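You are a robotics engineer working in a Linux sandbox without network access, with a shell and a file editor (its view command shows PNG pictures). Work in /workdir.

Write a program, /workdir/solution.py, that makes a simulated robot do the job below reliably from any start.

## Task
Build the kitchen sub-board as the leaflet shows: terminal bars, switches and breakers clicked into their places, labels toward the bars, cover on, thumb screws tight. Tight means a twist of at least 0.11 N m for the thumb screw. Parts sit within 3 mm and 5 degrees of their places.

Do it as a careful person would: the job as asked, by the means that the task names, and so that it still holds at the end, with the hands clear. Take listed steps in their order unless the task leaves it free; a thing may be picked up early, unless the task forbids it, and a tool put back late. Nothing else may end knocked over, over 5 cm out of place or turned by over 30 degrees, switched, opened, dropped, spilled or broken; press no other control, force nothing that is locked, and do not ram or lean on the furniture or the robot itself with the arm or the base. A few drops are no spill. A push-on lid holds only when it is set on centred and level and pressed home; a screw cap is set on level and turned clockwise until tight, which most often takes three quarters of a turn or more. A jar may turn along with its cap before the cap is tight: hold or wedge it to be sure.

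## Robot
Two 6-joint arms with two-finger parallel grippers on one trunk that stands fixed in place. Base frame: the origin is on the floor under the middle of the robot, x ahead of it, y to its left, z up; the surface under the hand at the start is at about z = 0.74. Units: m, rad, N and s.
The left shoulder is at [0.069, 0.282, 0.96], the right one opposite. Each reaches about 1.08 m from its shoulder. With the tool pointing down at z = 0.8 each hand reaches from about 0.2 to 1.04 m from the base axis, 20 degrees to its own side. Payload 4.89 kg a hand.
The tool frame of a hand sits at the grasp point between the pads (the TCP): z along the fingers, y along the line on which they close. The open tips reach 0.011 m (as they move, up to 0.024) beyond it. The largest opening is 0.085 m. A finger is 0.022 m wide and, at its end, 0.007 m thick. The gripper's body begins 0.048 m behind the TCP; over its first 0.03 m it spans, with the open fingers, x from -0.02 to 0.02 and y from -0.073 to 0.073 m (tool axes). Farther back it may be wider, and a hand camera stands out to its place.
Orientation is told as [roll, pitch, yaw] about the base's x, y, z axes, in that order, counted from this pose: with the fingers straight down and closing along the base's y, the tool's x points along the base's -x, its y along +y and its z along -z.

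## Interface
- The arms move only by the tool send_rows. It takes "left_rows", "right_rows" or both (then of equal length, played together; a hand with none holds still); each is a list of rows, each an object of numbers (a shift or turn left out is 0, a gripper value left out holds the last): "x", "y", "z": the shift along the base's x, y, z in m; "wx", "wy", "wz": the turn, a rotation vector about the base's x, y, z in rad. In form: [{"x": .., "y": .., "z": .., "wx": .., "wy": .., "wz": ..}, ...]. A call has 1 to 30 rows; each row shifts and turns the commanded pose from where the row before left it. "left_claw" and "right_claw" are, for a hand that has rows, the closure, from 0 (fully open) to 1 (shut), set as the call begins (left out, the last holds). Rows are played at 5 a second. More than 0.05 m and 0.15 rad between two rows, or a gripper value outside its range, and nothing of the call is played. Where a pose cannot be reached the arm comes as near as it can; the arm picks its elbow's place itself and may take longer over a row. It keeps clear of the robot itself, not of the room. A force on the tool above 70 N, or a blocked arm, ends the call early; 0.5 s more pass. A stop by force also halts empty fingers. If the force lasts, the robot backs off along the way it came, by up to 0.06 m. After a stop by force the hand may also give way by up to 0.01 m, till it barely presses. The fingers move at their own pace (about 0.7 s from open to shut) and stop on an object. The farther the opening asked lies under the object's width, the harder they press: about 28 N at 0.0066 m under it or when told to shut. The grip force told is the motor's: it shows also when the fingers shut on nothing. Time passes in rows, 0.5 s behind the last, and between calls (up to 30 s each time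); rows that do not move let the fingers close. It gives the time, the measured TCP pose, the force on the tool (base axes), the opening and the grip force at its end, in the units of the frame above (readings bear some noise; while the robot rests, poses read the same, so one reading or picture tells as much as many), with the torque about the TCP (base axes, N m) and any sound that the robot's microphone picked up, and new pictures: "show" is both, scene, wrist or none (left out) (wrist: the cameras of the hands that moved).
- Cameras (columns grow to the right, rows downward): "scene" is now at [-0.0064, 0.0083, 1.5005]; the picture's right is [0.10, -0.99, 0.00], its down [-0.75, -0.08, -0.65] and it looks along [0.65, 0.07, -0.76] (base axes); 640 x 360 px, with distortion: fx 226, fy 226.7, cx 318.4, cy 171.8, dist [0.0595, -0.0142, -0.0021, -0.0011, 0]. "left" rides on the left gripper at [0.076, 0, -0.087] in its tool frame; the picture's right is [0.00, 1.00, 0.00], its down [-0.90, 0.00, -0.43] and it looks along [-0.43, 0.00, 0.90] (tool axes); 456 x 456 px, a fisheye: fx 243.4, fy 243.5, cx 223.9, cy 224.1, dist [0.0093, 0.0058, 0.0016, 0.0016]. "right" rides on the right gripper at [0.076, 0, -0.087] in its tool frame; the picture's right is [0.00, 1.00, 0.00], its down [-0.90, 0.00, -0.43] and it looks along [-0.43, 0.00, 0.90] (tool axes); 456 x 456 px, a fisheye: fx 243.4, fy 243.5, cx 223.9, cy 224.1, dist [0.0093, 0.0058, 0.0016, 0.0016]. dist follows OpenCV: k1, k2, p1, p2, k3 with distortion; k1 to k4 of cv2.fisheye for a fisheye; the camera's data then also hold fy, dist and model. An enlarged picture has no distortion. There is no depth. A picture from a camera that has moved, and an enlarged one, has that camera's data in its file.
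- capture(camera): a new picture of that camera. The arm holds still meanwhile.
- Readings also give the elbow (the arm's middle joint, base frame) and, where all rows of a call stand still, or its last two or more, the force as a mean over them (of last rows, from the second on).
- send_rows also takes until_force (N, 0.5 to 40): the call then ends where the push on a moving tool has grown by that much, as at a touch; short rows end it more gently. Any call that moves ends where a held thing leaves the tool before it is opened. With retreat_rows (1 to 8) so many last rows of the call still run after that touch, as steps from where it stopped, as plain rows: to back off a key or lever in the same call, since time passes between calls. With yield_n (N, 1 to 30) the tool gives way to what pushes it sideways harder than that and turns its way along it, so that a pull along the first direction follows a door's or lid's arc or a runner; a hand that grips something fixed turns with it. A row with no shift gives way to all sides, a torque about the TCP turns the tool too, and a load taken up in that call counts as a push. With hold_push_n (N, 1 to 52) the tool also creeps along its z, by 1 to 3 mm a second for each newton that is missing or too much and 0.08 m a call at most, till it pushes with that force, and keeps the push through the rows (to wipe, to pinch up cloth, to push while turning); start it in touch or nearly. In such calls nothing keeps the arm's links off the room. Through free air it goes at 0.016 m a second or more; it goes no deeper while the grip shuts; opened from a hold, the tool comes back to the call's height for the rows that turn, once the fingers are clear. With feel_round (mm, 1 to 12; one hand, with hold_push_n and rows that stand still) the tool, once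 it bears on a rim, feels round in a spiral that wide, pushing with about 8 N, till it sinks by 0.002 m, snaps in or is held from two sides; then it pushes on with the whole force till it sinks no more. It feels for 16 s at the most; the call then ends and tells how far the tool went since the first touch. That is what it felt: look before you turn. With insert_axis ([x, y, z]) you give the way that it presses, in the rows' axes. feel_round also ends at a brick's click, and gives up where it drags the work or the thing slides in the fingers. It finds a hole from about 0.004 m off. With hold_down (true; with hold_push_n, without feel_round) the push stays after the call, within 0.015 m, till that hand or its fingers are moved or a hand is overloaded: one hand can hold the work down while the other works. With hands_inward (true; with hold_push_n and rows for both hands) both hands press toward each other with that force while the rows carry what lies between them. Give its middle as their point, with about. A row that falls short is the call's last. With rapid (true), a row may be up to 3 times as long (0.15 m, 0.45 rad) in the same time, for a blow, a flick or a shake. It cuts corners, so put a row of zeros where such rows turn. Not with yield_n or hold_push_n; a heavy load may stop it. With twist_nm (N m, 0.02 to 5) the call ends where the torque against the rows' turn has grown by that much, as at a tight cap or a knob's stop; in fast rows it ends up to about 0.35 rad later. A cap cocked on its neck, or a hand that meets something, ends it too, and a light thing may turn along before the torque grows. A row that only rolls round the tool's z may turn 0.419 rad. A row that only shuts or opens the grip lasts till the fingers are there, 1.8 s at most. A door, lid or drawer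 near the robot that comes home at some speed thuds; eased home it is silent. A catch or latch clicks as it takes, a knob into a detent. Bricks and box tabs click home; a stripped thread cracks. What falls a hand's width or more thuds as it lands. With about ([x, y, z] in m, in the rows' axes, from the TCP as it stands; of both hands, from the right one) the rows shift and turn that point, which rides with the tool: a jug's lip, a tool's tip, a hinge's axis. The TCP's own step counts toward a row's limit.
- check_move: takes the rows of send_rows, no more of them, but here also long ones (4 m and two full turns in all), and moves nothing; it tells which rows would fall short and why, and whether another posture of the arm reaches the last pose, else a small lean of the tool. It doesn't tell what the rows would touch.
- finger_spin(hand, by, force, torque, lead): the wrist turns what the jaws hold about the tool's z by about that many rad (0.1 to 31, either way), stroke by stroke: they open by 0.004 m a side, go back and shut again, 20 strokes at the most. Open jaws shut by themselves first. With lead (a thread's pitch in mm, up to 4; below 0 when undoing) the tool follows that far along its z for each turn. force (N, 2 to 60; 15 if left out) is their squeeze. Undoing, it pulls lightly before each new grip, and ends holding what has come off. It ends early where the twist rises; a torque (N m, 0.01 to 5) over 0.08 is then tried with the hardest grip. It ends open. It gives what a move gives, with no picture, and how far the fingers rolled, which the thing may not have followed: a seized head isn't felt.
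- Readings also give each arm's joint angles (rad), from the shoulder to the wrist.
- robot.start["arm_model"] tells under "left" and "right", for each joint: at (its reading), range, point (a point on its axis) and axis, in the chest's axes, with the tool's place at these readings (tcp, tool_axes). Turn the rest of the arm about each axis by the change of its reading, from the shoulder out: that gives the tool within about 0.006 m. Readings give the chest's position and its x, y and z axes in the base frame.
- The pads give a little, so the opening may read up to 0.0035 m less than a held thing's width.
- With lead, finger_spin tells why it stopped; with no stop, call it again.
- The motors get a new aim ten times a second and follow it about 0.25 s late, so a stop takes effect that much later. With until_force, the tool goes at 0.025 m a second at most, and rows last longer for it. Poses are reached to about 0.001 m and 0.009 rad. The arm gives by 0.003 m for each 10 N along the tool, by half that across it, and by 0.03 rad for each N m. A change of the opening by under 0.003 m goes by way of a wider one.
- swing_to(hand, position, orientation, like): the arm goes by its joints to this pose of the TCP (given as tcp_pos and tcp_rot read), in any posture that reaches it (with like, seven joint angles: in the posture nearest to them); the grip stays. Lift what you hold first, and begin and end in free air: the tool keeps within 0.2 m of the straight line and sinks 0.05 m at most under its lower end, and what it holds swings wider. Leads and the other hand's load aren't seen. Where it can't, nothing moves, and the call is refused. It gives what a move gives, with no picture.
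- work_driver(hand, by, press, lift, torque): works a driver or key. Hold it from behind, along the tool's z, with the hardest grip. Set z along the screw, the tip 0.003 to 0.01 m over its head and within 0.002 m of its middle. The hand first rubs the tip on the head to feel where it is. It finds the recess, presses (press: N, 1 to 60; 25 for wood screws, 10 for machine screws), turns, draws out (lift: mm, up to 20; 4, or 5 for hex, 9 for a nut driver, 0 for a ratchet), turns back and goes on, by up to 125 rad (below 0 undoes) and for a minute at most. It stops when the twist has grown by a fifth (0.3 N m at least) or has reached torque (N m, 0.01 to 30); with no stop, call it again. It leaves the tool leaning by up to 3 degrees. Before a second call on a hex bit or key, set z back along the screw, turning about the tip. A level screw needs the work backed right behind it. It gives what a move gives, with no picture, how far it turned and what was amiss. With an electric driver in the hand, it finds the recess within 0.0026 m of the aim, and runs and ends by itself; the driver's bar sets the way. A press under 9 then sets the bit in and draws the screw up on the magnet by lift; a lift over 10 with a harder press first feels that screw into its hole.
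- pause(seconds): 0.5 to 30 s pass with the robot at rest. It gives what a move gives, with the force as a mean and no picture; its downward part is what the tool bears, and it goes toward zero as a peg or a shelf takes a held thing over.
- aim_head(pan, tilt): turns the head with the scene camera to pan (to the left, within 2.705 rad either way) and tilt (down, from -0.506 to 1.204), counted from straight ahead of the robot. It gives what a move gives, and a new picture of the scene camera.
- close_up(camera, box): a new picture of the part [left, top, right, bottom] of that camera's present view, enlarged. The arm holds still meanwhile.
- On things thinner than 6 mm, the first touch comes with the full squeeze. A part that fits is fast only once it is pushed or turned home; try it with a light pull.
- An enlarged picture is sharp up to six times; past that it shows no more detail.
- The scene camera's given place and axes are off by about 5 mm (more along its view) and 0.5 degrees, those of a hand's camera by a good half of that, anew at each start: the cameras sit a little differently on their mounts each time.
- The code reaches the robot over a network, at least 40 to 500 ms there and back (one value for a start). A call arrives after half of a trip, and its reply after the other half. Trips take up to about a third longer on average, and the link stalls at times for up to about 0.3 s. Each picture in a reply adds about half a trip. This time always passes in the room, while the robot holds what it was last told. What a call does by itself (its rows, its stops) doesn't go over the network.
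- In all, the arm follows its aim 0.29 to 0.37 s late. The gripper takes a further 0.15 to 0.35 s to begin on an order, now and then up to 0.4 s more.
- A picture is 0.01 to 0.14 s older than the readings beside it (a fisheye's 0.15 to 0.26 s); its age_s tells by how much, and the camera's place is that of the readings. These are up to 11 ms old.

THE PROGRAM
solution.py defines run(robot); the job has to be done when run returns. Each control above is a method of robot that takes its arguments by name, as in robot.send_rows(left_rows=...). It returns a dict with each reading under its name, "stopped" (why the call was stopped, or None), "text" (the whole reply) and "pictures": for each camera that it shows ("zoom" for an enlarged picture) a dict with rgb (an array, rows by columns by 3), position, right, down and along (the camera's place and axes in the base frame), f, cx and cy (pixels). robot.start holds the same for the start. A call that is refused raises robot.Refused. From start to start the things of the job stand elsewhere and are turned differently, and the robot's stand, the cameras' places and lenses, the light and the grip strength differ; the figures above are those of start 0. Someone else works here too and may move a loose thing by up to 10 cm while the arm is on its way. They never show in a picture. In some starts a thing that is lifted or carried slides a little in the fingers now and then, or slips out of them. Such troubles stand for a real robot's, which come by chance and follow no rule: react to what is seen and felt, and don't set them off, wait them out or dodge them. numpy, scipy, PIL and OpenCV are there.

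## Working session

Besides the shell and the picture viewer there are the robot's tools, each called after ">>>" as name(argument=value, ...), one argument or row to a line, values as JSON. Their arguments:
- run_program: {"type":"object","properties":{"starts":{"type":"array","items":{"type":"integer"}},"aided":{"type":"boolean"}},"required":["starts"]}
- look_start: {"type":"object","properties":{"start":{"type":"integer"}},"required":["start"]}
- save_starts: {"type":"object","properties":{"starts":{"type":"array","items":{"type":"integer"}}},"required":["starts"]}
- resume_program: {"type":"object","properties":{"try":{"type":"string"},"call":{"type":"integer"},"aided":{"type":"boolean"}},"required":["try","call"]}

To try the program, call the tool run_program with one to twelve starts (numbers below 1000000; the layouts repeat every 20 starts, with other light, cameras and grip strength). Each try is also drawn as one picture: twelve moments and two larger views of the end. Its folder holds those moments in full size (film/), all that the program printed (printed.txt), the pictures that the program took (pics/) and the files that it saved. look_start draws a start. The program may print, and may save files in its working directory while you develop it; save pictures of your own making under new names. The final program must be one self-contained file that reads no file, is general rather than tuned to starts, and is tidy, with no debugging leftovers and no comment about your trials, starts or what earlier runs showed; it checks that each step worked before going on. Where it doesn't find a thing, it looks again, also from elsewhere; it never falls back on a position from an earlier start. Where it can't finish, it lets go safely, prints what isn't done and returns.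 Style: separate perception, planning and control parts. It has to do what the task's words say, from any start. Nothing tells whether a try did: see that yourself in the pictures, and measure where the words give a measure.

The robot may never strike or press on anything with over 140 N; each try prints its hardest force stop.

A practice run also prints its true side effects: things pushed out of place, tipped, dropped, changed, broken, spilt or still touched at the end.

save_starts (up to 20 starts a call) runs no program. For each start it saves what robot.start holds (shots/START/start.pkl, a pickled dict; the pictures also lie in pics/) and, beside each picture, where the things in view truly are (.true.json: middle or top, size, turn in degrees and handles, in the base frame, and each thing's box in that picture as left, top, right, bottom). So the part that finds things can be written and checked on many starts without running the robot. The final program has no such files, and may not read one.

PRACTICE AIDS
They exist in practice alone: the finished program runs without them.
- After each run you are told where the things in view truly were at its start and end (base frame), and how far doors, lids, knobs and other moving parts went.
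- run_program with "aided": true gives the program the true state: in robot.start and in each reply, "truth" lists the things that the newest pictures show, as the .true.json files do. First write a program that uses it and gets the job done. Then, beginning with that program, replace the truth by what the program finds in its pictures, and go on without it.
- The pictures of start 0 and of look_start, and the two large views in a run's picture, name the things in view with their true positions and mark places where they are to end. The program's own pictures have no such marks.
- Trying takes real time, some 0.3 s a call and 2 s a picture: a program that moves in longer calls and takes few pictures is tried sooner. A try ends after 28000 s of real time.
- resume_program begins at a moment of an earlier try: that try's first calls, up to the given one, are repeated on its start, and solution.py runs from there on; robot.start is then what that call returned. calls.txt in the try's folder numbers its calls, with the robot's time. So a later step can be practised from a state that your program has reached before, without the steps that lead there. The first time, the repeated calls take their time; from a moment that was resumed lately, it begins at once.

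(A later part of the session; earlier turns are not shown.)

View /workdir/runs/036_start1001/film.png

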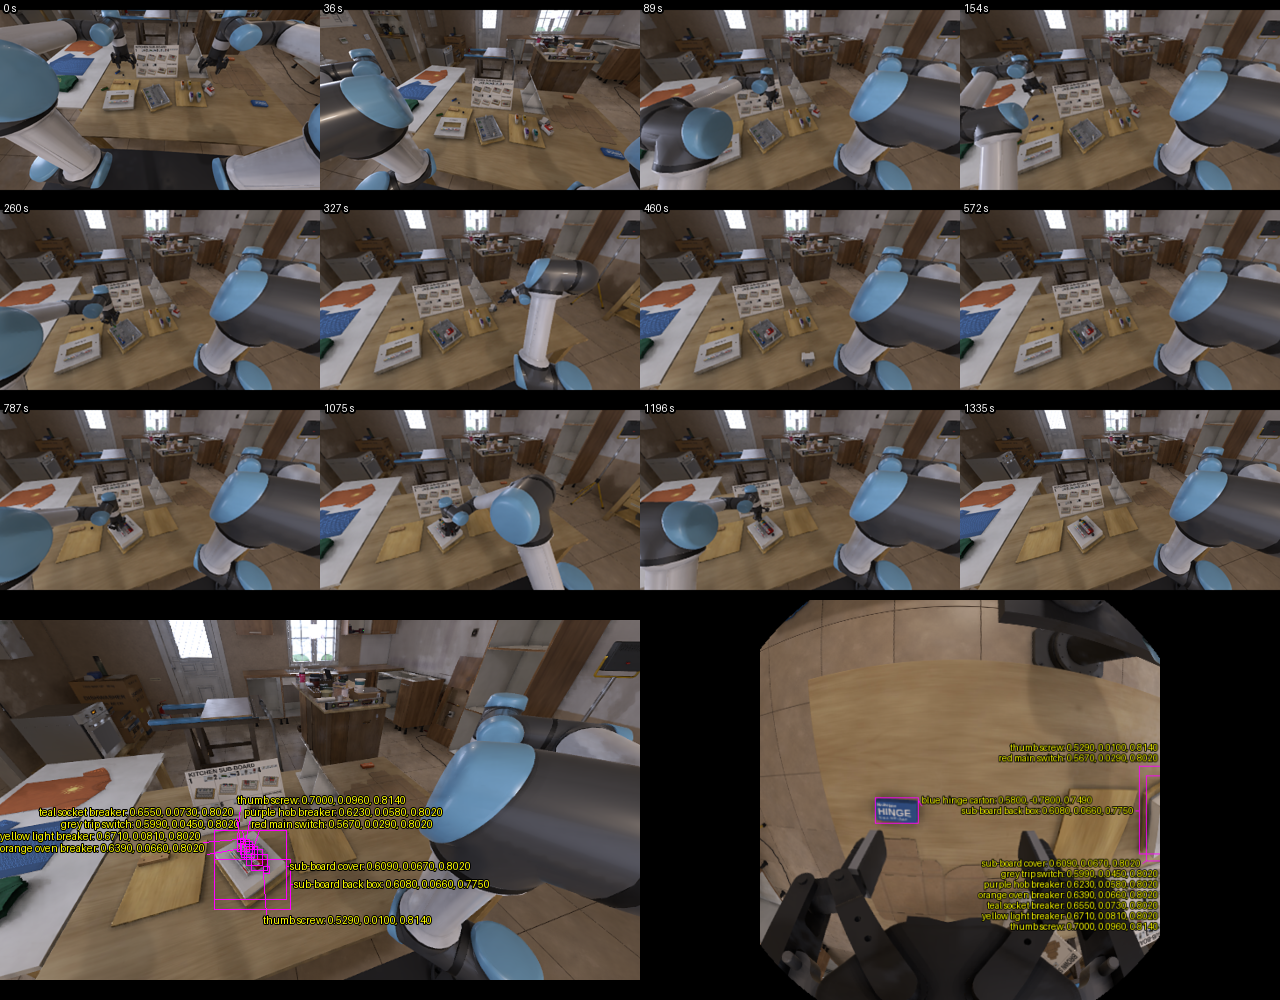

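>>> run_program(
  starts=[1005,1006,1007,1008,1009],
)

```text
start 1005: the program ran to its end; ended at 1186 s after 534 calls; force stops 0; side effects: none; picture: runs/037_start1005/film.png
truly, at the start (base frame, m): sub-board back box middle [0.497, -0.001, 0.775], turned 107.0 degrees; sub-board cover middle [0.588, 0.403, 0.776], turned -109.0 degrees; red main switch middle [0.752, -0.46, 0.784], turned 9.0 degrees; grey trip switch middle [0.633, -0.423, 0.787], turned -107.0 degrees; purple hob breaker middle [0.594, -0.307, 0.787], turned -92.0 degrees; orange oven breaker middle [0.736, -0.249, 0.787], turned -92.0 degrees; teal socket breaker middle [0.592, -0.369, 0.787], turned -92.0 degrees; yellow light breaker middle [0.734, -0.311, 0.787], turned -92.0 degrees; blue terminal bar middle [0.752, -0.057, 0.752], turned 172.0 degrees; green terminal bar middle [0.827, 0.416, 0.758], turned -55.0 degrees; thumb screw middle [0.613, 0.181, 0.754], turned 143.0 degrees; thumb screw middle [0.859, 0.335, 0.754], turned 57.0 degrees; sub-board parts board middle [0.664, -0.309, 0.744], turned -92.0 degrees; sub-board parts board middle [0.642, 0.385, 0.753], turned -109.0 degrees
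truly, at the end (base frame, m): sub-board back box middle [0.496, -0.004, 0.775], turned 107.0 degrees; sub-board cover middle [0.496, -0.004, 0.802], turned 107.0 degrees; red main switch middle [0.526, -0.051, 0.803], turned 107.0 degrees; grey trip switch middle [0.515, -0.017, 0.802], turned 107.0 degrees; purple hob breaker middle [0.507, 0.009, 0.802], turned 107.0 degrees; orange oven breaker middle [0.502, 0.026, 0.802], turned 107.0 degrees; teal socket breaker middle [0.496, 0.043, 0.802], turned 107.0 degrees; yellow light breaker middle [0.491, 0.06, 0.802], turned 107.0 degrees; blue terminal bar middle [0.456, -0.06, 0.777], turned -73.0 degrees; thumb screw middle [0.538, -0.091, 0.814], turned 70.0 degrees; thumb screw middle [0.481, 0.092, 0.814], turned -16.0 degrees; blue hinge carton middle [0.58, -0.83, 0.749], turned 86.0 degrees
truly, parts that move: brown spares box tuck flap turns from 90 (shut) to 0 (open) degrees: -0 at the start, -0 to -0 on the way, -0 at the end; brown spares box left lid wing turns from 90 (shut) to 0 (open) degrees: 0 at the start, 0 to 0 on the way, 0 at the end; brown spares box left back ear turns from 90 (shut) to 0 (open) degrees: 0 at the start, 0 to 0 on the way, 0 at the end; brown spares box lid turns from 90 (shut) to 0 (open) degrees: -0 at the start, -0 to -0 on the way, -0 at the end
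The first thumb screw is tight at 0.19 N m.
The second thumb screw is tight at 0.21 N m.
The sub-board is built.

start 1006: the program ran to its end; ended at 1300 s after 535 calls; force stops 0; side effects: none; picture: runs/037_start1006/film.png
truly, at the start (base frame, m): sub-board back box middle [0.554, 0.074, 0.775], turned -80.0 degrees; sub-board cover middle [0.557, 0.389, 0.776], turned -16.0 degrees; red main switch middle [0.624, -0.405, 0.784], turned 28.0 degrees; grey trip switch middle [0.684, -0.14, 0.787], turned -86.0 degrees; purple hob breaker middle [0.597, -0.256, 0.787], turned -88.0 degrees; orange oven breaker middle [0.735, -0.19, 0.787], turned -88.0 degrees; teal socket breaker middle [0.598, -0.318, 0.787], turned -88.0 degrees; yellow light breaker middle [0.736, -0.252, 0.787], turned -88.0 degrees; blue terminal bar middle [0.786, 0.235, 0.76], turned 67.0 degrees; green terminal bar middle [0.901, 0.493, 0.752], turned -71.0 degrees; thumb screw middle [0.771, 0.361, 0.763], turned 69.0 degrees; thumb screw middle [0.873, 0.324, 0.754], turned -133.0 degrees; sub-board parts board middle [0.666, -0.254, 0.744], turned -88.0 degrees; sub-board parts board middle [0.661, 0.365, 0.753], turned -90.0 degrees
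truly, at the end (base frame, m): sub-board back box middle [0.555, 0.074, 0.775], turned -80.0 degrees; sub-board cover middle [0.556, 0.074, 0.802], turned -80.0 degrees; red main switch middle [0.532, 0.125, 0.802], turned -80.0 degrees; grey trip switch middle [0.538, 0.09, 0.802], turned -80.0 degrees; purple hob breaker middle [0.543, 0.063, 0.802], turned -80.0 degrees; orange oven breaker middle [0.546, 0.045, 0.802], turned -80.0 degrees; teal socket breaker middle [0.549, 0.028, 0.802], turned -80.0 degrees; yellow light breaker middle [0.552, 0.01, 0.802], turned -80.0 degrees; blue terminal bar middle [0.602, 0.125, 0.777], turned -80.0 degrees; green terminal bar middle [0.616, 0.042, 0.777], turned -80.0 degrees; thumb screw middle [0.558, -0.023, 0.814], turned 62.0 degrees; thumb screw middle [0.525, 0.166, 0.814], turned 56.0 degrees; blue hinge carton middle [0.58, -0.78, 0.749], turned 86.0 degrees
truly, parts that move: brown spares box tuck flap turns from 90 (shut) to 0 (open) degrees: -0 at the start, -0 to -0 on the way, -0 at the end; brown spares box left lid wing turns from 90 (shut) to 0 (open) degrees: 0 at the start, 0 to 0 on the way, 0 at the end; brown spares box lid turns from 90 (shut) to 0 (open) degrees: -0 at the start, -0 to -0 on the way, -0 at the end; brown spares box left back ear turns from 90 (shut) to 0 (open) degrees: 0 at the start, 0 to 0 on the way, 0 at the end
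The first thumb screw is tight at 0.25 N m.
The second thumb screw is tight at 0.19 N m.
The sub-board is built.

start 1007: the program ran to its end; ended at 1243 s after 535 calls; force stops 0; side effects: none; picture: runs/037_start1007/film.png
truly, at the start (base frame, m): sub-board back box middle [0.549, -0.035, 0.775], turned 85.0 degrees; sub-board cover middle [0.496, 0.351, 0.776], turned -58.0 degrees; red main switch middle [0.833, -0.275, 0.758], turned 28.0 degrees; grey trip switch middle [0.463, -0.248, 0.784], turned 144.0 degrees; purple hob breaker middle [0.555, -0.335, 0.787], turned -90.0 degrees; orange oven breaker middle [0.695, -0.273, 0.787], turned -90.0 degrees; teal socket breaker middle [0.555, -0.397, 0.787], turned -90.0 degrees; yellow light breaker middle [0.695, -0.335, 0.787], turned -90.0 degrees; blue terminal bar middle [0.656, 0.234, 0.761], turned -101.0 degrees; green terminal bar middle [0.716, 0.096, 0.752], turned 79.0 degrees; thumb screw middle [0.635, 0.18, 0.763], turned 93.0 degrees; thumb screw middle [0.769, 0.364, 0.754], turned 47.0 degrees; sub-board parts board middle [0.625, -0.335, 0.744], turned -90.0 degrees; sub-board parts board middle [0.599, 0.311, 0.753], turned -101.0 degrees; brown spares box left lid wing middle [0.739, -0.709, 0.741], turned to 0.0 degrees (shut 90.0, open 0.0)
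truly, at the end (base frame, m): sub-board back box middle [0.549, -0.035, 0.775], turned 85.0 degrees; sub-board cover middle [0.548, -0.034, 0.802], turned 85.0 degrees; red main switch middle [0.558, -0.089, 0.802], turned 85.0 degrees; grey trip switch middle [0.561, -0.053, 0.802], turned 85.0 degrees; purple hob breaker middle [0.563, -0.027, 0.802], turned 85.0 degrees; orange oven breaker middle [0.565, -0.009, 0.802], turned 85.0 degrees; teal socket breaker middle [0.567, 0.009, 0.802], turned 85.0 degrees; yellow light breaker middle [0.568, 0.027, 0.802], turned 85.0 degrees; blue terminal bar middle [0.49, -0.071, 0.777], turned 85.0 degrees; green terminal bar middle [0.498, 0.012, 0.777], turned 85.0 degrees; thumb screw middle [0.572, 0.06, 0.814], turned 38.0 degrees; thumb screw middle [0.554, -0.132, 0.814], turned -44.0 degrees; blue hinge carton middle [0.53, -0.88, 0.749], turned 86.0 degrees
truly, parts that move: brown spares box left lid wing turns from 90 (shut) to 0 (open) degrees: 0 at the start, 0 to 0 on the way, 0 at the end; brown spares box tuck flap turns from 90 (shut) to 0 (open) degrees: -0 at the start, -0 to -0 on the way, -0 at the end; brown spares box lid turns from 90 (shut) to 0 (open) degrees: -0 at the start, -0 to -0 on the way, -0 at the end; brown spares box left back ear turns from 90 (shut) to 0 (open) degrees: 0 at the start, 0 to 0 on the way, 0 at the end
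The first thumb screw is tight at 0.20 N m.
The second thumb screw is tight at 0.19 N m.
The sub-board is built.

start 1008: the program ran to its end; ended at 1247 s after 508 calls; force stops 0; side effects: none; picture: runs/037_start1008/film.png
truly, at the start (base frame, m): sub-board back box middle [0.585, 0.093, 0.775], turned -90.0 degrees; sub-board cover middle [0.505, 0.453, 0.776], turned 18.0 degrees; red main switch middle [0.451, -0.116, 0.784], turned 17.0 degrees; grey trip switch middle [0.73, -0.392, 0.758], turned 123.0 degrees; purple hob breaker middle [0.539, -0.193, 0.787], turned -93.0 degrees; orange oven breaker middle [0.682, -0.138, 0.787], turned -93.0 degrees; teal socket breaker middle [0.536, -0.254, 0.787], turned -93.0 degrees; yellow light breaker middle [0.679, -0.2, 0.787], turned -93.0 degrees; blue terminal bar middle [0.901, 0.374, 0.752], turned 121.0 degrees; green terminal bar middle [0.876, 0.562, 0.752], turned -179.0 degrees; thumb screw middle [0.525, 0.282, 0.754], turned -14.0 degrees; thumb screw middle [0.693, 0.604, 0.754], turned -44.0 degrees; sub-board parts board middle [0.609, -0.196, 0.744], turned -93.0 degrees; brown spares box tuck flap middle [0.86, -0.468, 0.741], turned to -0.0 degrees (shut 90.0, open 0.0); brown spares box left lid wing middle [0.739, -0.559, 0.741], turned to 0.0 degrees (shut 90.0, open 0.0); sub-board parts board middle [0.625, 0.425, 0.753], turned -90.0 degrees
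truly, at the end (base frame, m): sub-board back box middle [0.584, 0.094, 0.775], turned -90.0 degrees; sub-board cover middle [0.585, 0.095, 0.802], turned -90.0 degrees; red main switch middle [0.571, 0.148, 0.802], turned -90.0 degrees; grey trip switch middle [0.57, 0.112, 0.802], turned -90.0 degrees; purple hob breaker middle [0.57, 0.085, 0.802], turned -90.0 degrees; orange oven breaker middle [0.57, 0.067, 0.802], turned -90.0 degrees; teal socket breaker middle [0.57, 0.049, 0.802], turned -90.0 degrees; yellow light breaker middle [0.57, 0.031, 0.802], turned -90.0 degrees; blue terminal bar middle [0.639, 0.135, 0.777], turned 90.0 degrees; thumb screw middle [0.569, -0.002, 0.814], turned 161.0 degrees; thumb screw middle [0.571, 0.19, 0.814], turned -170.0 degrees; blue hinge carton middle [0.53, -0.73, 0.749], turned 86.0 degrees; brown spares box left inner wall middle [0.651, -0.755, 0.741], turned to 0.0 degrees (shut 90.0, open 0.0)
truly, parts that move: brown spares box tuck flap turns from 90 (shut) to 0 (open) degrees: -0 at the start, -0 to -0 on the way, -0 at the end; brown spares box left lid wing turns from 90 (shut) to 0 (open) degrees: 0 at the start, 0 to 0 on the way, 0 at the end; brown spares box left inner wall turns from 90 (shut) to 0 (open) degrees: 0 at the start, 0 to 0 on the way, 0 at the end; brown spares box lid turns from 90 (shut) to 0 (open) degrees: -0 at the start, -0 to -0 on the way, -0 at the end; brown spares box left back ear turns from 90 (shut) to 0 (open) degrees: 0 at the start, 0 to 0 on the way, 0 at the end; brown spares box left wall top turns from 90 (shut) to 0 (open) degrees: 0 at the start, 0 to 0 on the way, 0 at the end
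The first thumb screw is tight at 0.20 N m.
The second thumb screw is tight at 0.18 N m.
The sub-board is built.

start 1009: the program ran to its end; ended at 1218 s after 502 calls; force stops 0; side effects: none; picture: runs/037_start1009/film.png
truly, at the start (base frame, m): sub-board back box middle [0.588, 0.023, 0.775], turned -174.0 degrees; sub-board cover middle [0.596, 0.391, 0.776], turned 45.0 degrees; red main switch middle [0.733, -0.469, 0.778], turned -91.0 degrees; grey trip switch middle [0.577, -0.2, 0.787], turned 145.0 degrees; purple hob breaker middle [0.587, -0.306, 0.787], turned -85.0 degrees; orange oven breaker middle [0.721, -0.232, 0.787], turned -85.0 degrees; teal socket breaker middle [0.592, -0.368, 0.787], turned -85.0 degrees; yellow light breaker middle [0.726, -0.293, 0.787], turned -85.0 degrees; blue terminal bar middle [0.788, 0.072, 0.752], turned 6.0 degrees; green terminal bar middle [0.756, 0.182, 0.758], turned 81.0 degrees; thumb screw middle [0.778, 0.324, 0.763], turned -177.0 degrees; thumb screw middle [0.845, 0.342, 0.754], turned 2.0 degrees; sub-board parts board middle [0.656, -0.3, 0.744], turned -85.0 degrees; sub-board parts board middle [0.664, 0.329, 0.753], turned -90.0 degrees; sub-board leaflet middle [0.937, 0.036, 0.873], turned -90.0 degrees
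truly, at the end (base frame, m): sub-board back box middle [0.588, 0.023, 0.775], turned -175.0 degrees; sub-board cover middle [0.588, 0.022, 0.802], turned -175.0 degrees; red main switch middle [0.641, 0.042, 0.802], turned -175.0 degrees; grey trip switch middle [0.605, 0.039, 0.802], turned -175.0 degrees; purple hob breaker middle [0.578, 0.036, 0.802], turned -175.0 degrees; orange oven breaker middle [0.56, 0.035, 0.802], turned -175.0 degrees; teal socket breaker middle [0.542, 0.033, 0.802], turned -175.0 degrees; yellow light breaker middle [0.525, 0.031, 0.802], turned -175.0 degrees; blue terminal bar middle [0.635, -0.027, 0.777], turned 5.0 degrees; green terminal bar middle [0.551, -0.035, 0.777], turned -175.0 degrees; thumb screw middle [0.682, 0.046, 0.814], turned 173.0 degrees; thumb screw middle [0.491, 0.028, 0.814], turned -39.0 degrees; blue hinge carton middle [0.58, -0.83, 0.749], turned 86.0 degrees
truly, parts that move: brown spares box tuck flap turns from 90 (shut) to 0 (open) degrees: -0 at the start, -0 to -0 on the way, -0 at the end; brown spares box left lid wing turns from 90 (shut) to 0 (open) degrees: 0 at the start, 0 to 0 on the way, 0 at the end; brown spares box lid turns from 90 (shut) to 0 (open) degrees: -0 at the start, -0 to -0 on the way, -0 at the end; brown spares box left back ear turns from 90 (shut) to 0 (open) degrees: 0 at the start, 0 to 0 on the way, 0 at the end
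The first thumb screw is tight at 0.24 N m.
The second thumb screw is tight at 0.19 N m.
The sub-board is built.
```

```bash
cd /workdir && ls runs/037_start1005 && ls runs/037_start1005/pics | wc -l && cat runs/037_start1005/printed.txt && sed -n 1,40p tools/pics.py && grep -ci click runs/03[67]_*/calls.txt; head -c 1500 runs/037_start1005/calls.txt; ls tools
```

```text
calls.txt
film
film.png
pics
printed.txt
solution.py
280
The first thumb screw is tight at 0.19 N m.
The second thumb screw is tight at 0.21 N m.
The sub-board is built.
from data import *
import json,re
class Pics:
    def __init__(self,d):
        self.d=d='/workdir/runs/'+d; self.files=sorted(glob.glob(d+'/pics/*_zoom.png'),key=lambda p:int(p.split('/')[-1].split('_')[0])); self.log=open(d+'/log.txt').read().split('\n')
        self.cams={h:Camera() for h in('left','right')}
        self.mount=pickle.load(open('/workdir/tools/mount.pkl','rb'))
        cal=[l for l in self.log if ' cal True' in l]
        for k,h in enumerate(self.cams):
            self.cams[h].balance([self.view(i,h,85) for i in range(4*k,4*k+4)],0.74)
            self.cams[h].correction=nudge(frame(),np.array(re.search(r'\[(.*?)\]',cal[k]).group(1).split(),float)*1e-3)
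    def state(self,i):
        h,w='left',85
        for l in self.log:
            m=re.match(r' *\d+ +\d+ +([lr]) \d+ .* w([\d.]+) ',l)
            if m: h,w={'l':'left','r':'right'}[m.group(1)],float(m.group(2))
            if ' v%d '%i in l: break
        return h,w
    def view(self,i,h=None,w=None):
        if h is None: h,w=self.state(i)
        j=json.load(open(self.files[i][:-3]+'json')); j['rgb']=cv2.imread(self.files[i])[...,::-1]
        return View(j,self.cams[h],[(hand_shape(w*MM),stated_pose(j)@inv(self.mount))])
def boxpose(x,y,yaw,z=0.74): return shift(x*MM,y*MM,z)@turn(Z*np.radians(yaw))
def txt(f,shape,ref=None):
    m=apply(f.pose,shape.middle)
    if ref is not None: return 'e%.2f c%.2f s%.1f d%s'%(f.edges,f.colours,f.seen,np.round(np.r_[apply(inv(ref),m)-shape.middle,step_between(frame(),inv(ref)@f.pose)[3:]]*1e3,1))
    return 'e%.2f c%.2f s%.1f %s y%.2f'%(f.edges,f.colours,f.seen,m*1e3,np.degrees(np.arctan2(f.pose[1,0],f.pose[0,0])))
def sheet(ims,cols=2):
    ims=[cv2.resize(i,ims[0].shape[1::-1]) for i in ims]; ims+=[ims[0]*0]*(-len(ims)%cols)
    cv2.imwrite('/workdir/view/a.png',np.vstack([np.hstack(ims[j:j+cols]) for j in range(0,len(ims),cols)])[...,::-1])
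runs/036_start1000/calls.txt:0
runs/036_start1001/calls.txt:0
runs/036_start1002/calls.txt:0
runs/036_start1003/calls.txt:0
runs/036_start1004/calls.txt:0
runs/037_start1005/calls.txt:0
runs/037_start1006/calls.txt:0
runs/037_start1007/calls.txt:0
runs/037_start1008/calls.txt:0
runs/037_start1009/calls.txt:0
1 3.3 s send_rows
2 5.1 s send_rows
3 5.2 s close_up
4 8.2 s send_rows
5 8.4 s close_up
6 11.8 s send_rows
7 12.0 s close_up
8 14.9 s send_rows
9 15.1 s close_up
10 17.9 s send_rows
11 22.1 s send_rows
12 22.3 s close_up
13 25.3 s send_rows
14 25.4 s close_up
15 28.8 s send_rows
16 29.0 s close_up
17 32.0 s send_rows
18 32.1 s close_up
19 35.1 s send_rows
20 36.4 s aim_head
21 36.6 s close_up
22 38.2 s aim_head
23 38.4 s close_up
24 56.9 s send_rows
25 57.1 s close_up
26 61.8 s send_rows
27 62.0 s close_up
28 65.6 s send_rows
29 65.8 s close_up
30 69.2 s send_rows
31 69.3 s close_up
32 74.8 s send_rows
33 74.9 s close_up
34 78.8 s send_rows
35 78.9 s close_up
36 87.4 s send_rows
37 92.6 s send_rows
38 92.7 s close_up
39 97.7 s send_rows
40 97.8 s close_up
41 101.3 s send_rows
42 101.5 s close_up
43 105.6 s send_rows
44 105.7 s close_up
45 111.0 s send_rows
46 111.2 s close_up
47 114.7 s send_rows
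48 114.8 s close_up
49 126.9 s send_rows
50 127.1 s close_up
51 129.8 s send_rows
52 129.9 s close_up
53 133.0 s send_rows
54 133.2 s close_up
55 144.2 s send_rows
56 147.8 s send_rows
57 147.9 s close_up
58 150.7 s send_rows
59 150.8 s close_up
60 154.0 s send_rows
61 154.1 s close_up
62 188.2 s send_rows
63 193.3 s send_rows
64 195.5 s send_rows
65 195.6 s close_up
66 197.7 s send_rows
67 197.8 s close_up
68 199.2 s send_rows
69 201.0 s send_rows
70 202.7 s send_rows
71 204.7 s send_rows
72 210.7 s send_rows
73 210.8 s close_up
74 211.2 s close_up
75 213.1 s send_rows
76 217.7 s sean1.py
an2.py
b1.pkl
b2.pkl
ba.py
base.py
build.py
c1.py
c2.py
collect.py
cols.pkl
core.py
data.py
dbg.py
e1.py
ed.py
final_036.py
g1.py
g2.py
geo.py
h1.py
lg.sh
mont.py
mount.pkl
mz.py
names.py
o0.txt
o1.txt
ortho.py
pal0.py
palfit.py
pics.py
resume.py
s1.txt
s2.txt
s3.py
s4.py
s5.py
samples0.pkl
samples1.pkl
show.py
st1.py
stands.py
t1.py
t10.py
t11.py
t12.py
t13.py
t14.py
t15.py
t16.py
t17.py
t18.py
t19.py
t2.py
t20.py
t21.py
t22.py
t3.py
t4.py
t5.py
t6.py
t7.py
t8.py
t9.py
tab.py
tcal.py
tplan.py
tri.py
truecal.py
tsearch.py
```

View /workdir/runs/037_start1005/film.png

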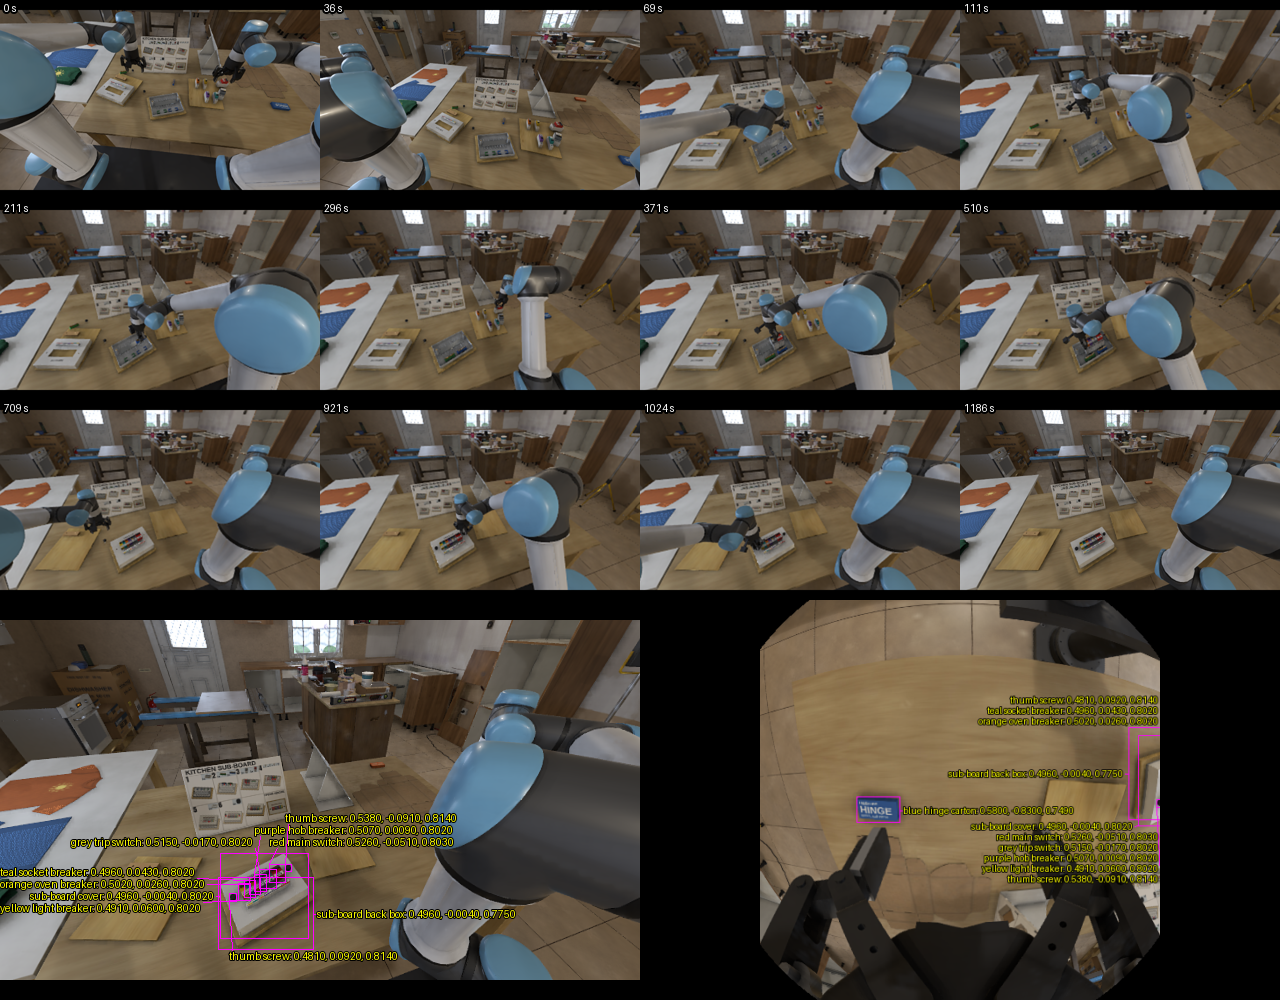

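```bash
cd /workdir && export OMP_NUM_THREADS=1 OPENBLAS_NUM_THREADS=1 && cat > tools/openbox.py <<'EOF'
import sys,glob,cv2,numpy as np
ims=[]
for d in sys.argv[2:]:
    fs=sorted(glob.glob(d+'/pics/*_zoom.png'),key=lambda p:int(p.split('/')[-1].split('_')[0]))
    best=None
    for i,f in enumerate(fs):
        im=cv2.imread(f); h=cv2.cvtColor(cv2.resize(im,(300,300),interpolation=cv2.INTER_AREA),cv2.COLOR_BGR2HSV).astype(int)
        H,S,V=h[...,0],h[...,1],h[...,2]
        g=((H>45)&(H<78)&(S>110)&(V>35)).sum(); b=((H>104)&(H<120)&(S>130)&(V>40)).sum()
        if g>120 and b>60: best=(i,f,g,b)
    print(d,len(fs),best)
    im=cv2.resize(cv2.imread(best[1]),(480,480)); cv2.putText(im,d[-4:]+' v%d'%best[0],(5,22),0,0.7,(0,255,255),2); ims.append(im)
ims+=[ims[0]*0]*(-len(ims)%4)
cv2.imwrite(sys.argv[1],np.vstack([np.hstack(ims[j:j+4]) for j in range(0,len(ims),4)]))
EOF
python tools/openbox.py view/open_036_037.png runs/036_* runs/037_*
```

```text
runs/036_start1000 131 (84, 'runs/036_start1000/pics/292_zoom.png', np.int64(933), np.int64(110))
runs/036_start1001 157 (139, 'runs/036_start1001/pics/473_zoom.png', np.int64(458), np.int64(791))
runs/036_start1002 130 (83, 'runs/036_start1002/pics/283_zoom.png', np.int64(724), np.int64(76))
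runs/036_start1003 129 (74, 'runs/036_start1003/pics/243_zoom.png', np.int64(424), np.int64(70))
runs/036_start1004 153 (123, 'runs/036_start1004/pics/412_zoom.png', np.int64(841), np.int64(1411))
runs/037_start1005 135 (74, 'runs/037_start1005/pics/254_zoom.png', np.int64(1219), np.int64(135))
runs/037_start1006 123 (71, 'runs/037_start1006/pics/239_zoom.png', np.int64(344), np.int64(112))
runs/037_start1007 132 (78, 'runs/037_start1007/pics/271_zoom.png', np.int64(266), np.int64(81))
runs/037_start1008 125 (76, 'runs/037_start1008/pics/256_zoom.png', np.int64(859), np.int64(120))
runs/037_start1009 123 (76, 'runs/037_start1009/pics/241_zoom.png', np.int64(1084), np.int64(94))
```

View /workdir/view/open_036_037.png

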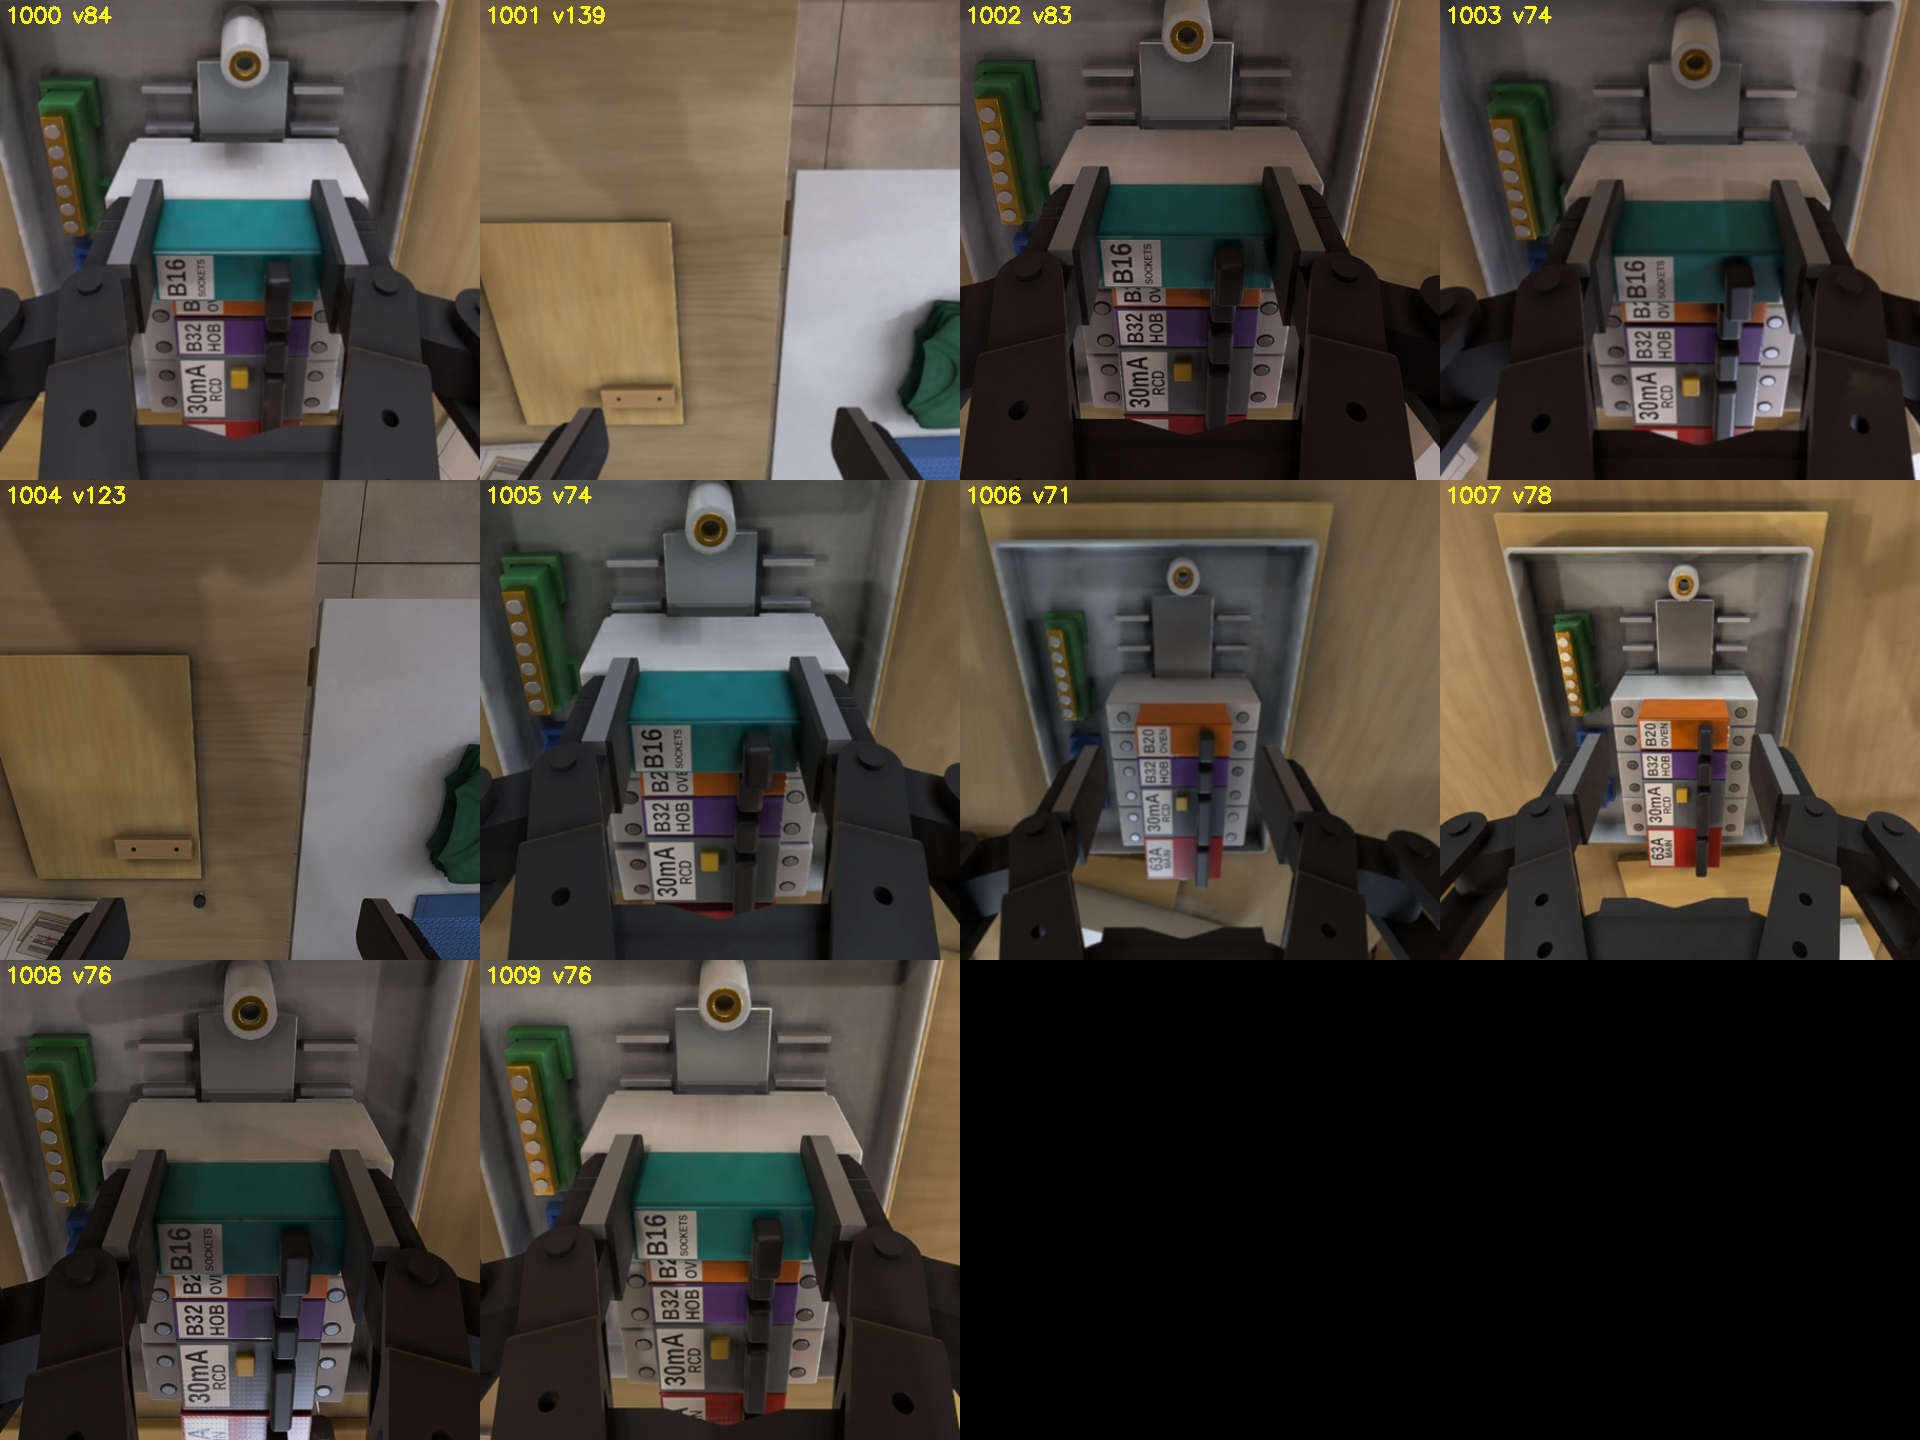

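```bash
cd /workdir && export OMP_NUM_THREADS=1 OPENBLAS_NUM_THREADS=1 && cat runs/036_start1001/printed.txt runs/036_start1004/printed.txt && cat > tools/strip.py <<'EOF'
import sys,glob,cv2,numpy as np
d,out,size,cols=sys.argv[1],sys.argv[2],int(sys.argv[3]),int(sys.argv[4])
fs=sorted(glob.glob('/workdir/runs/'+d+'/pics/*_zoom.png'),key=lambda p:int(p.split('/')[-1].split('_')[0]))
idx=[]
for a in sys.argv[5:]:
    if '-' in a: x,y=a.split('-'); idx+=list(range(int(x),min(int(y)+1,len(fs))))
    else: idx.append(int(a))
ims=[]
for i in idx:
    im=cv2.resize(cv2.imread(fs[i]),(size,size),interpolation=cv2.INTER_AREA); cv2.putText(im,'v%d c%s'%(i,fs[i].split('/')[-1].split('_')[0]),(4,16),0,0.5,(0,255,255),1); ims.append(im)
ims+=[ims[0]*0]*(-len(ims)%cols)
cv2.imwrite(out,np.vstack([np.hstack(ims[j:j+cols]) for j in range(0,len(ims),cols)]))
EOF
python tools/strip.py 036_start1001 view/s1001.png 230 8 93-156; python tools/strip.py 036_start1004 view/s1004.png 230 8 81-152
```

```text
fitting the trip switch: it slipped in the fingers
fitting the second thumb screw: it is not seen in its seat
The first thumb screw is tight at 0.23 N m.
The second thumb screw is tight at 0.20 N m.
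The sub-board is built.
fitting the first thumb screw: it is not seen in its seat
The first thumb screw is tight at 0.23 N m.
The second thumb screw is tight at 0.20 N m.
The sub-board is built.
```

View /workdir/view/s1001.png

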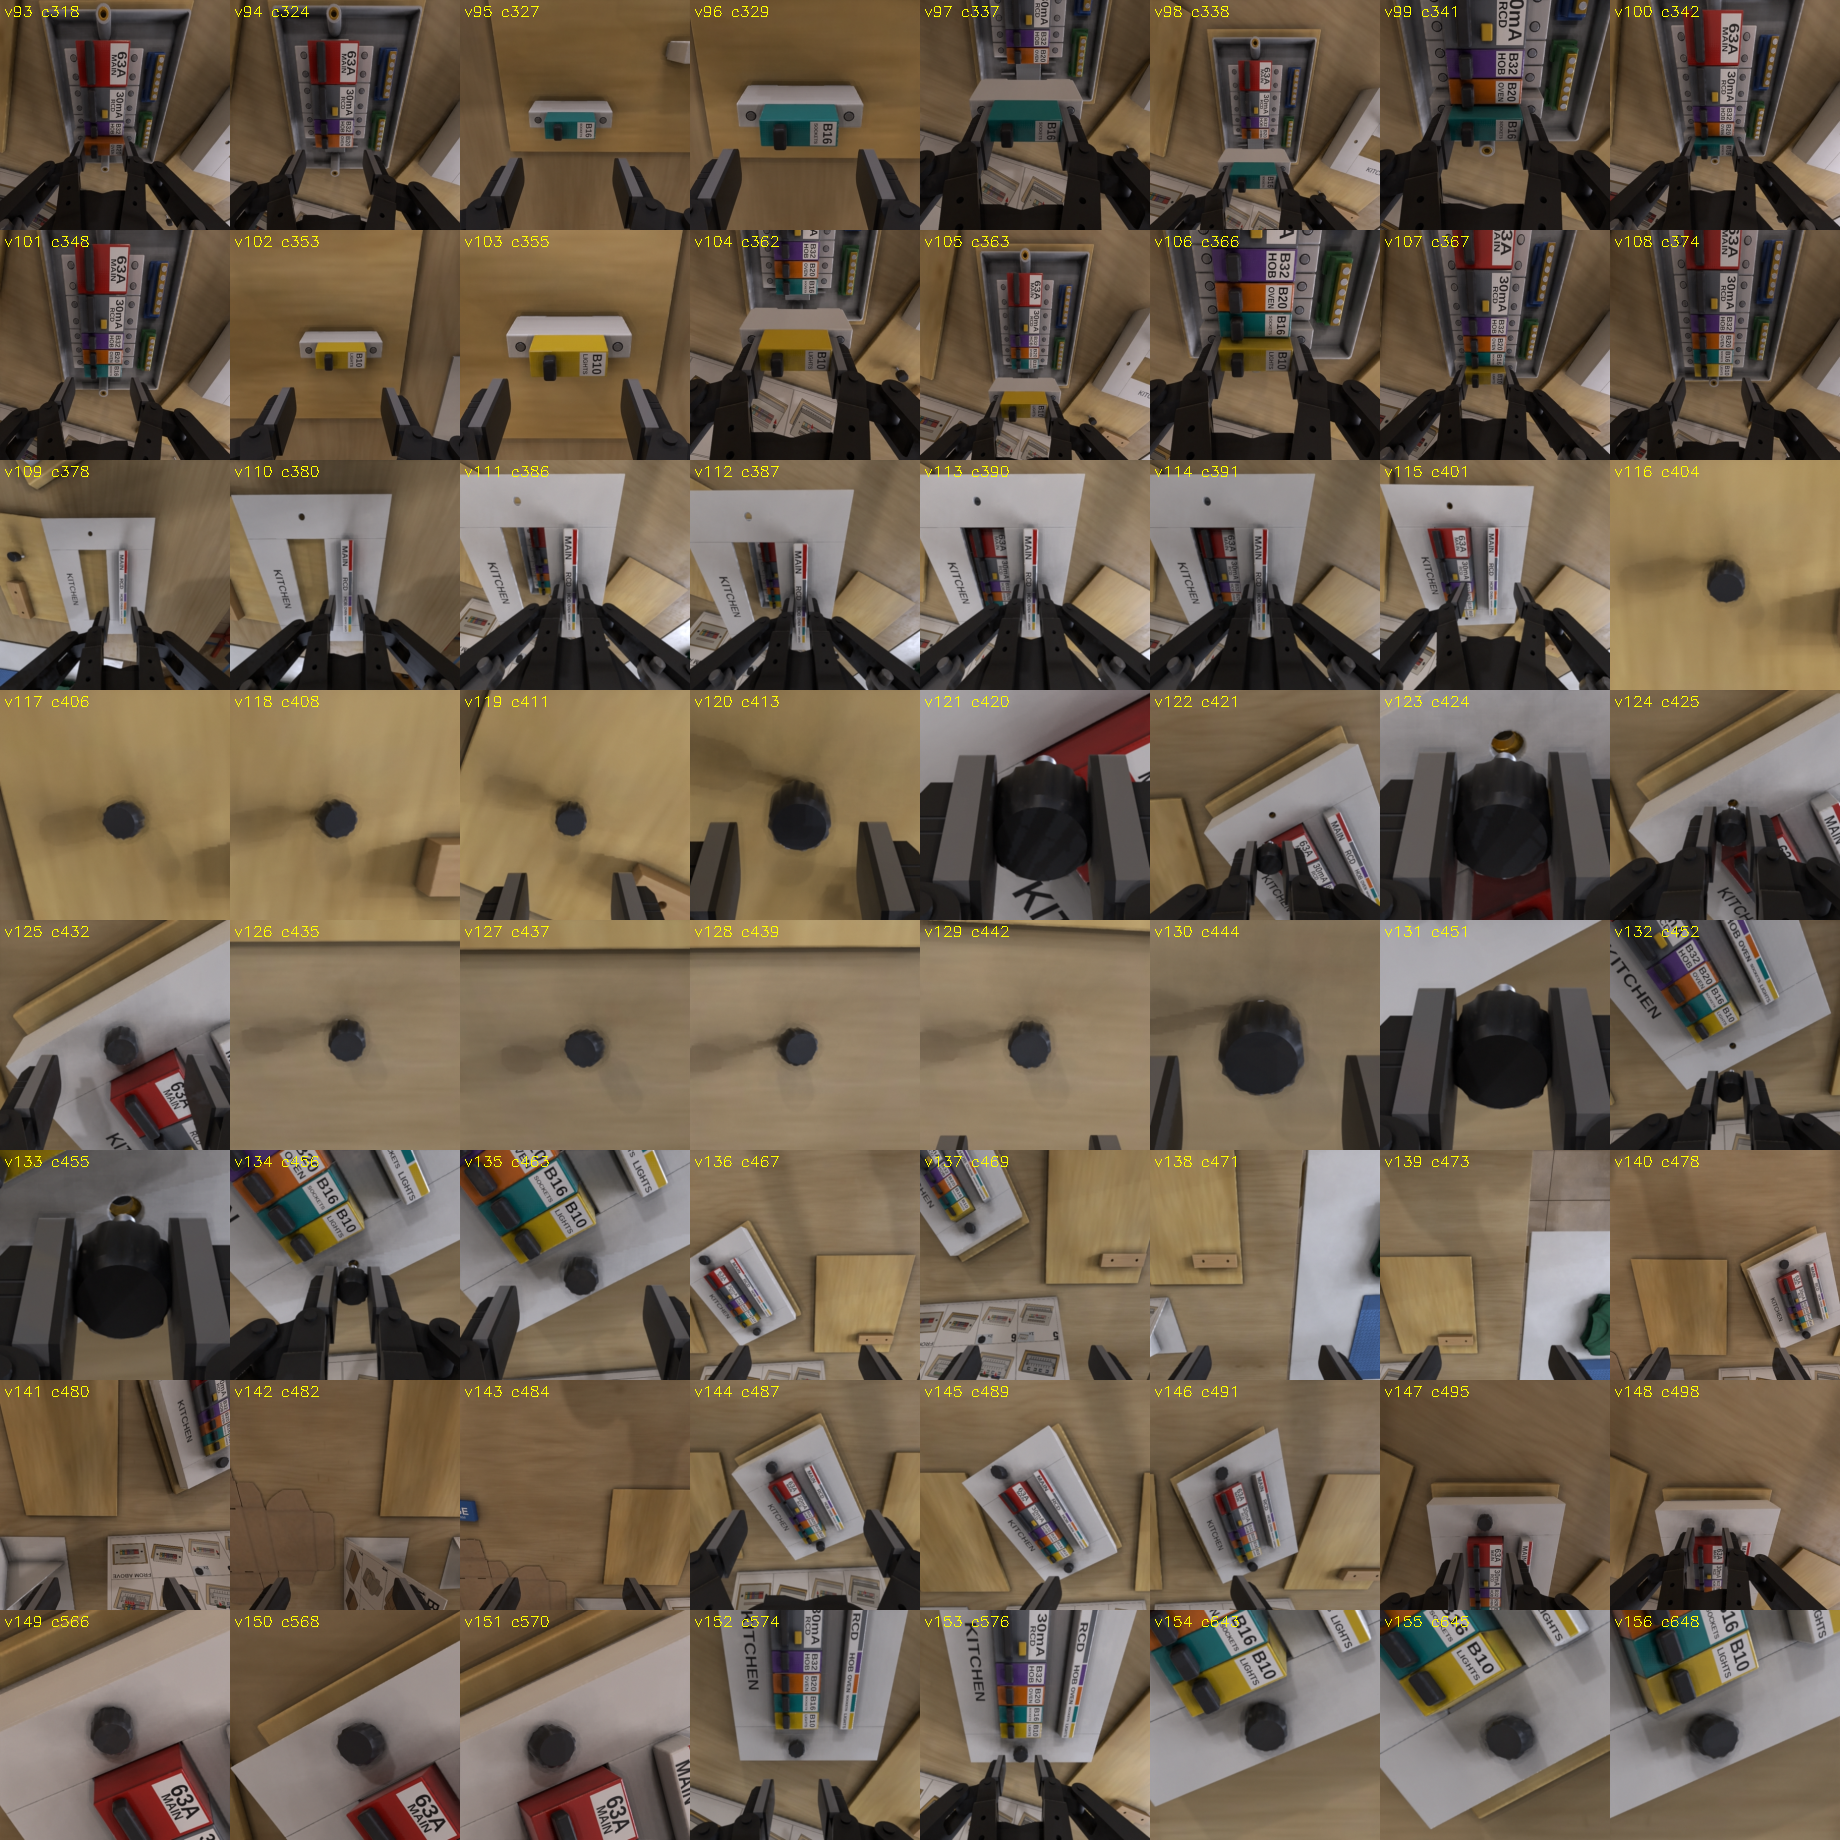

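View /workdir/view/s1004.png

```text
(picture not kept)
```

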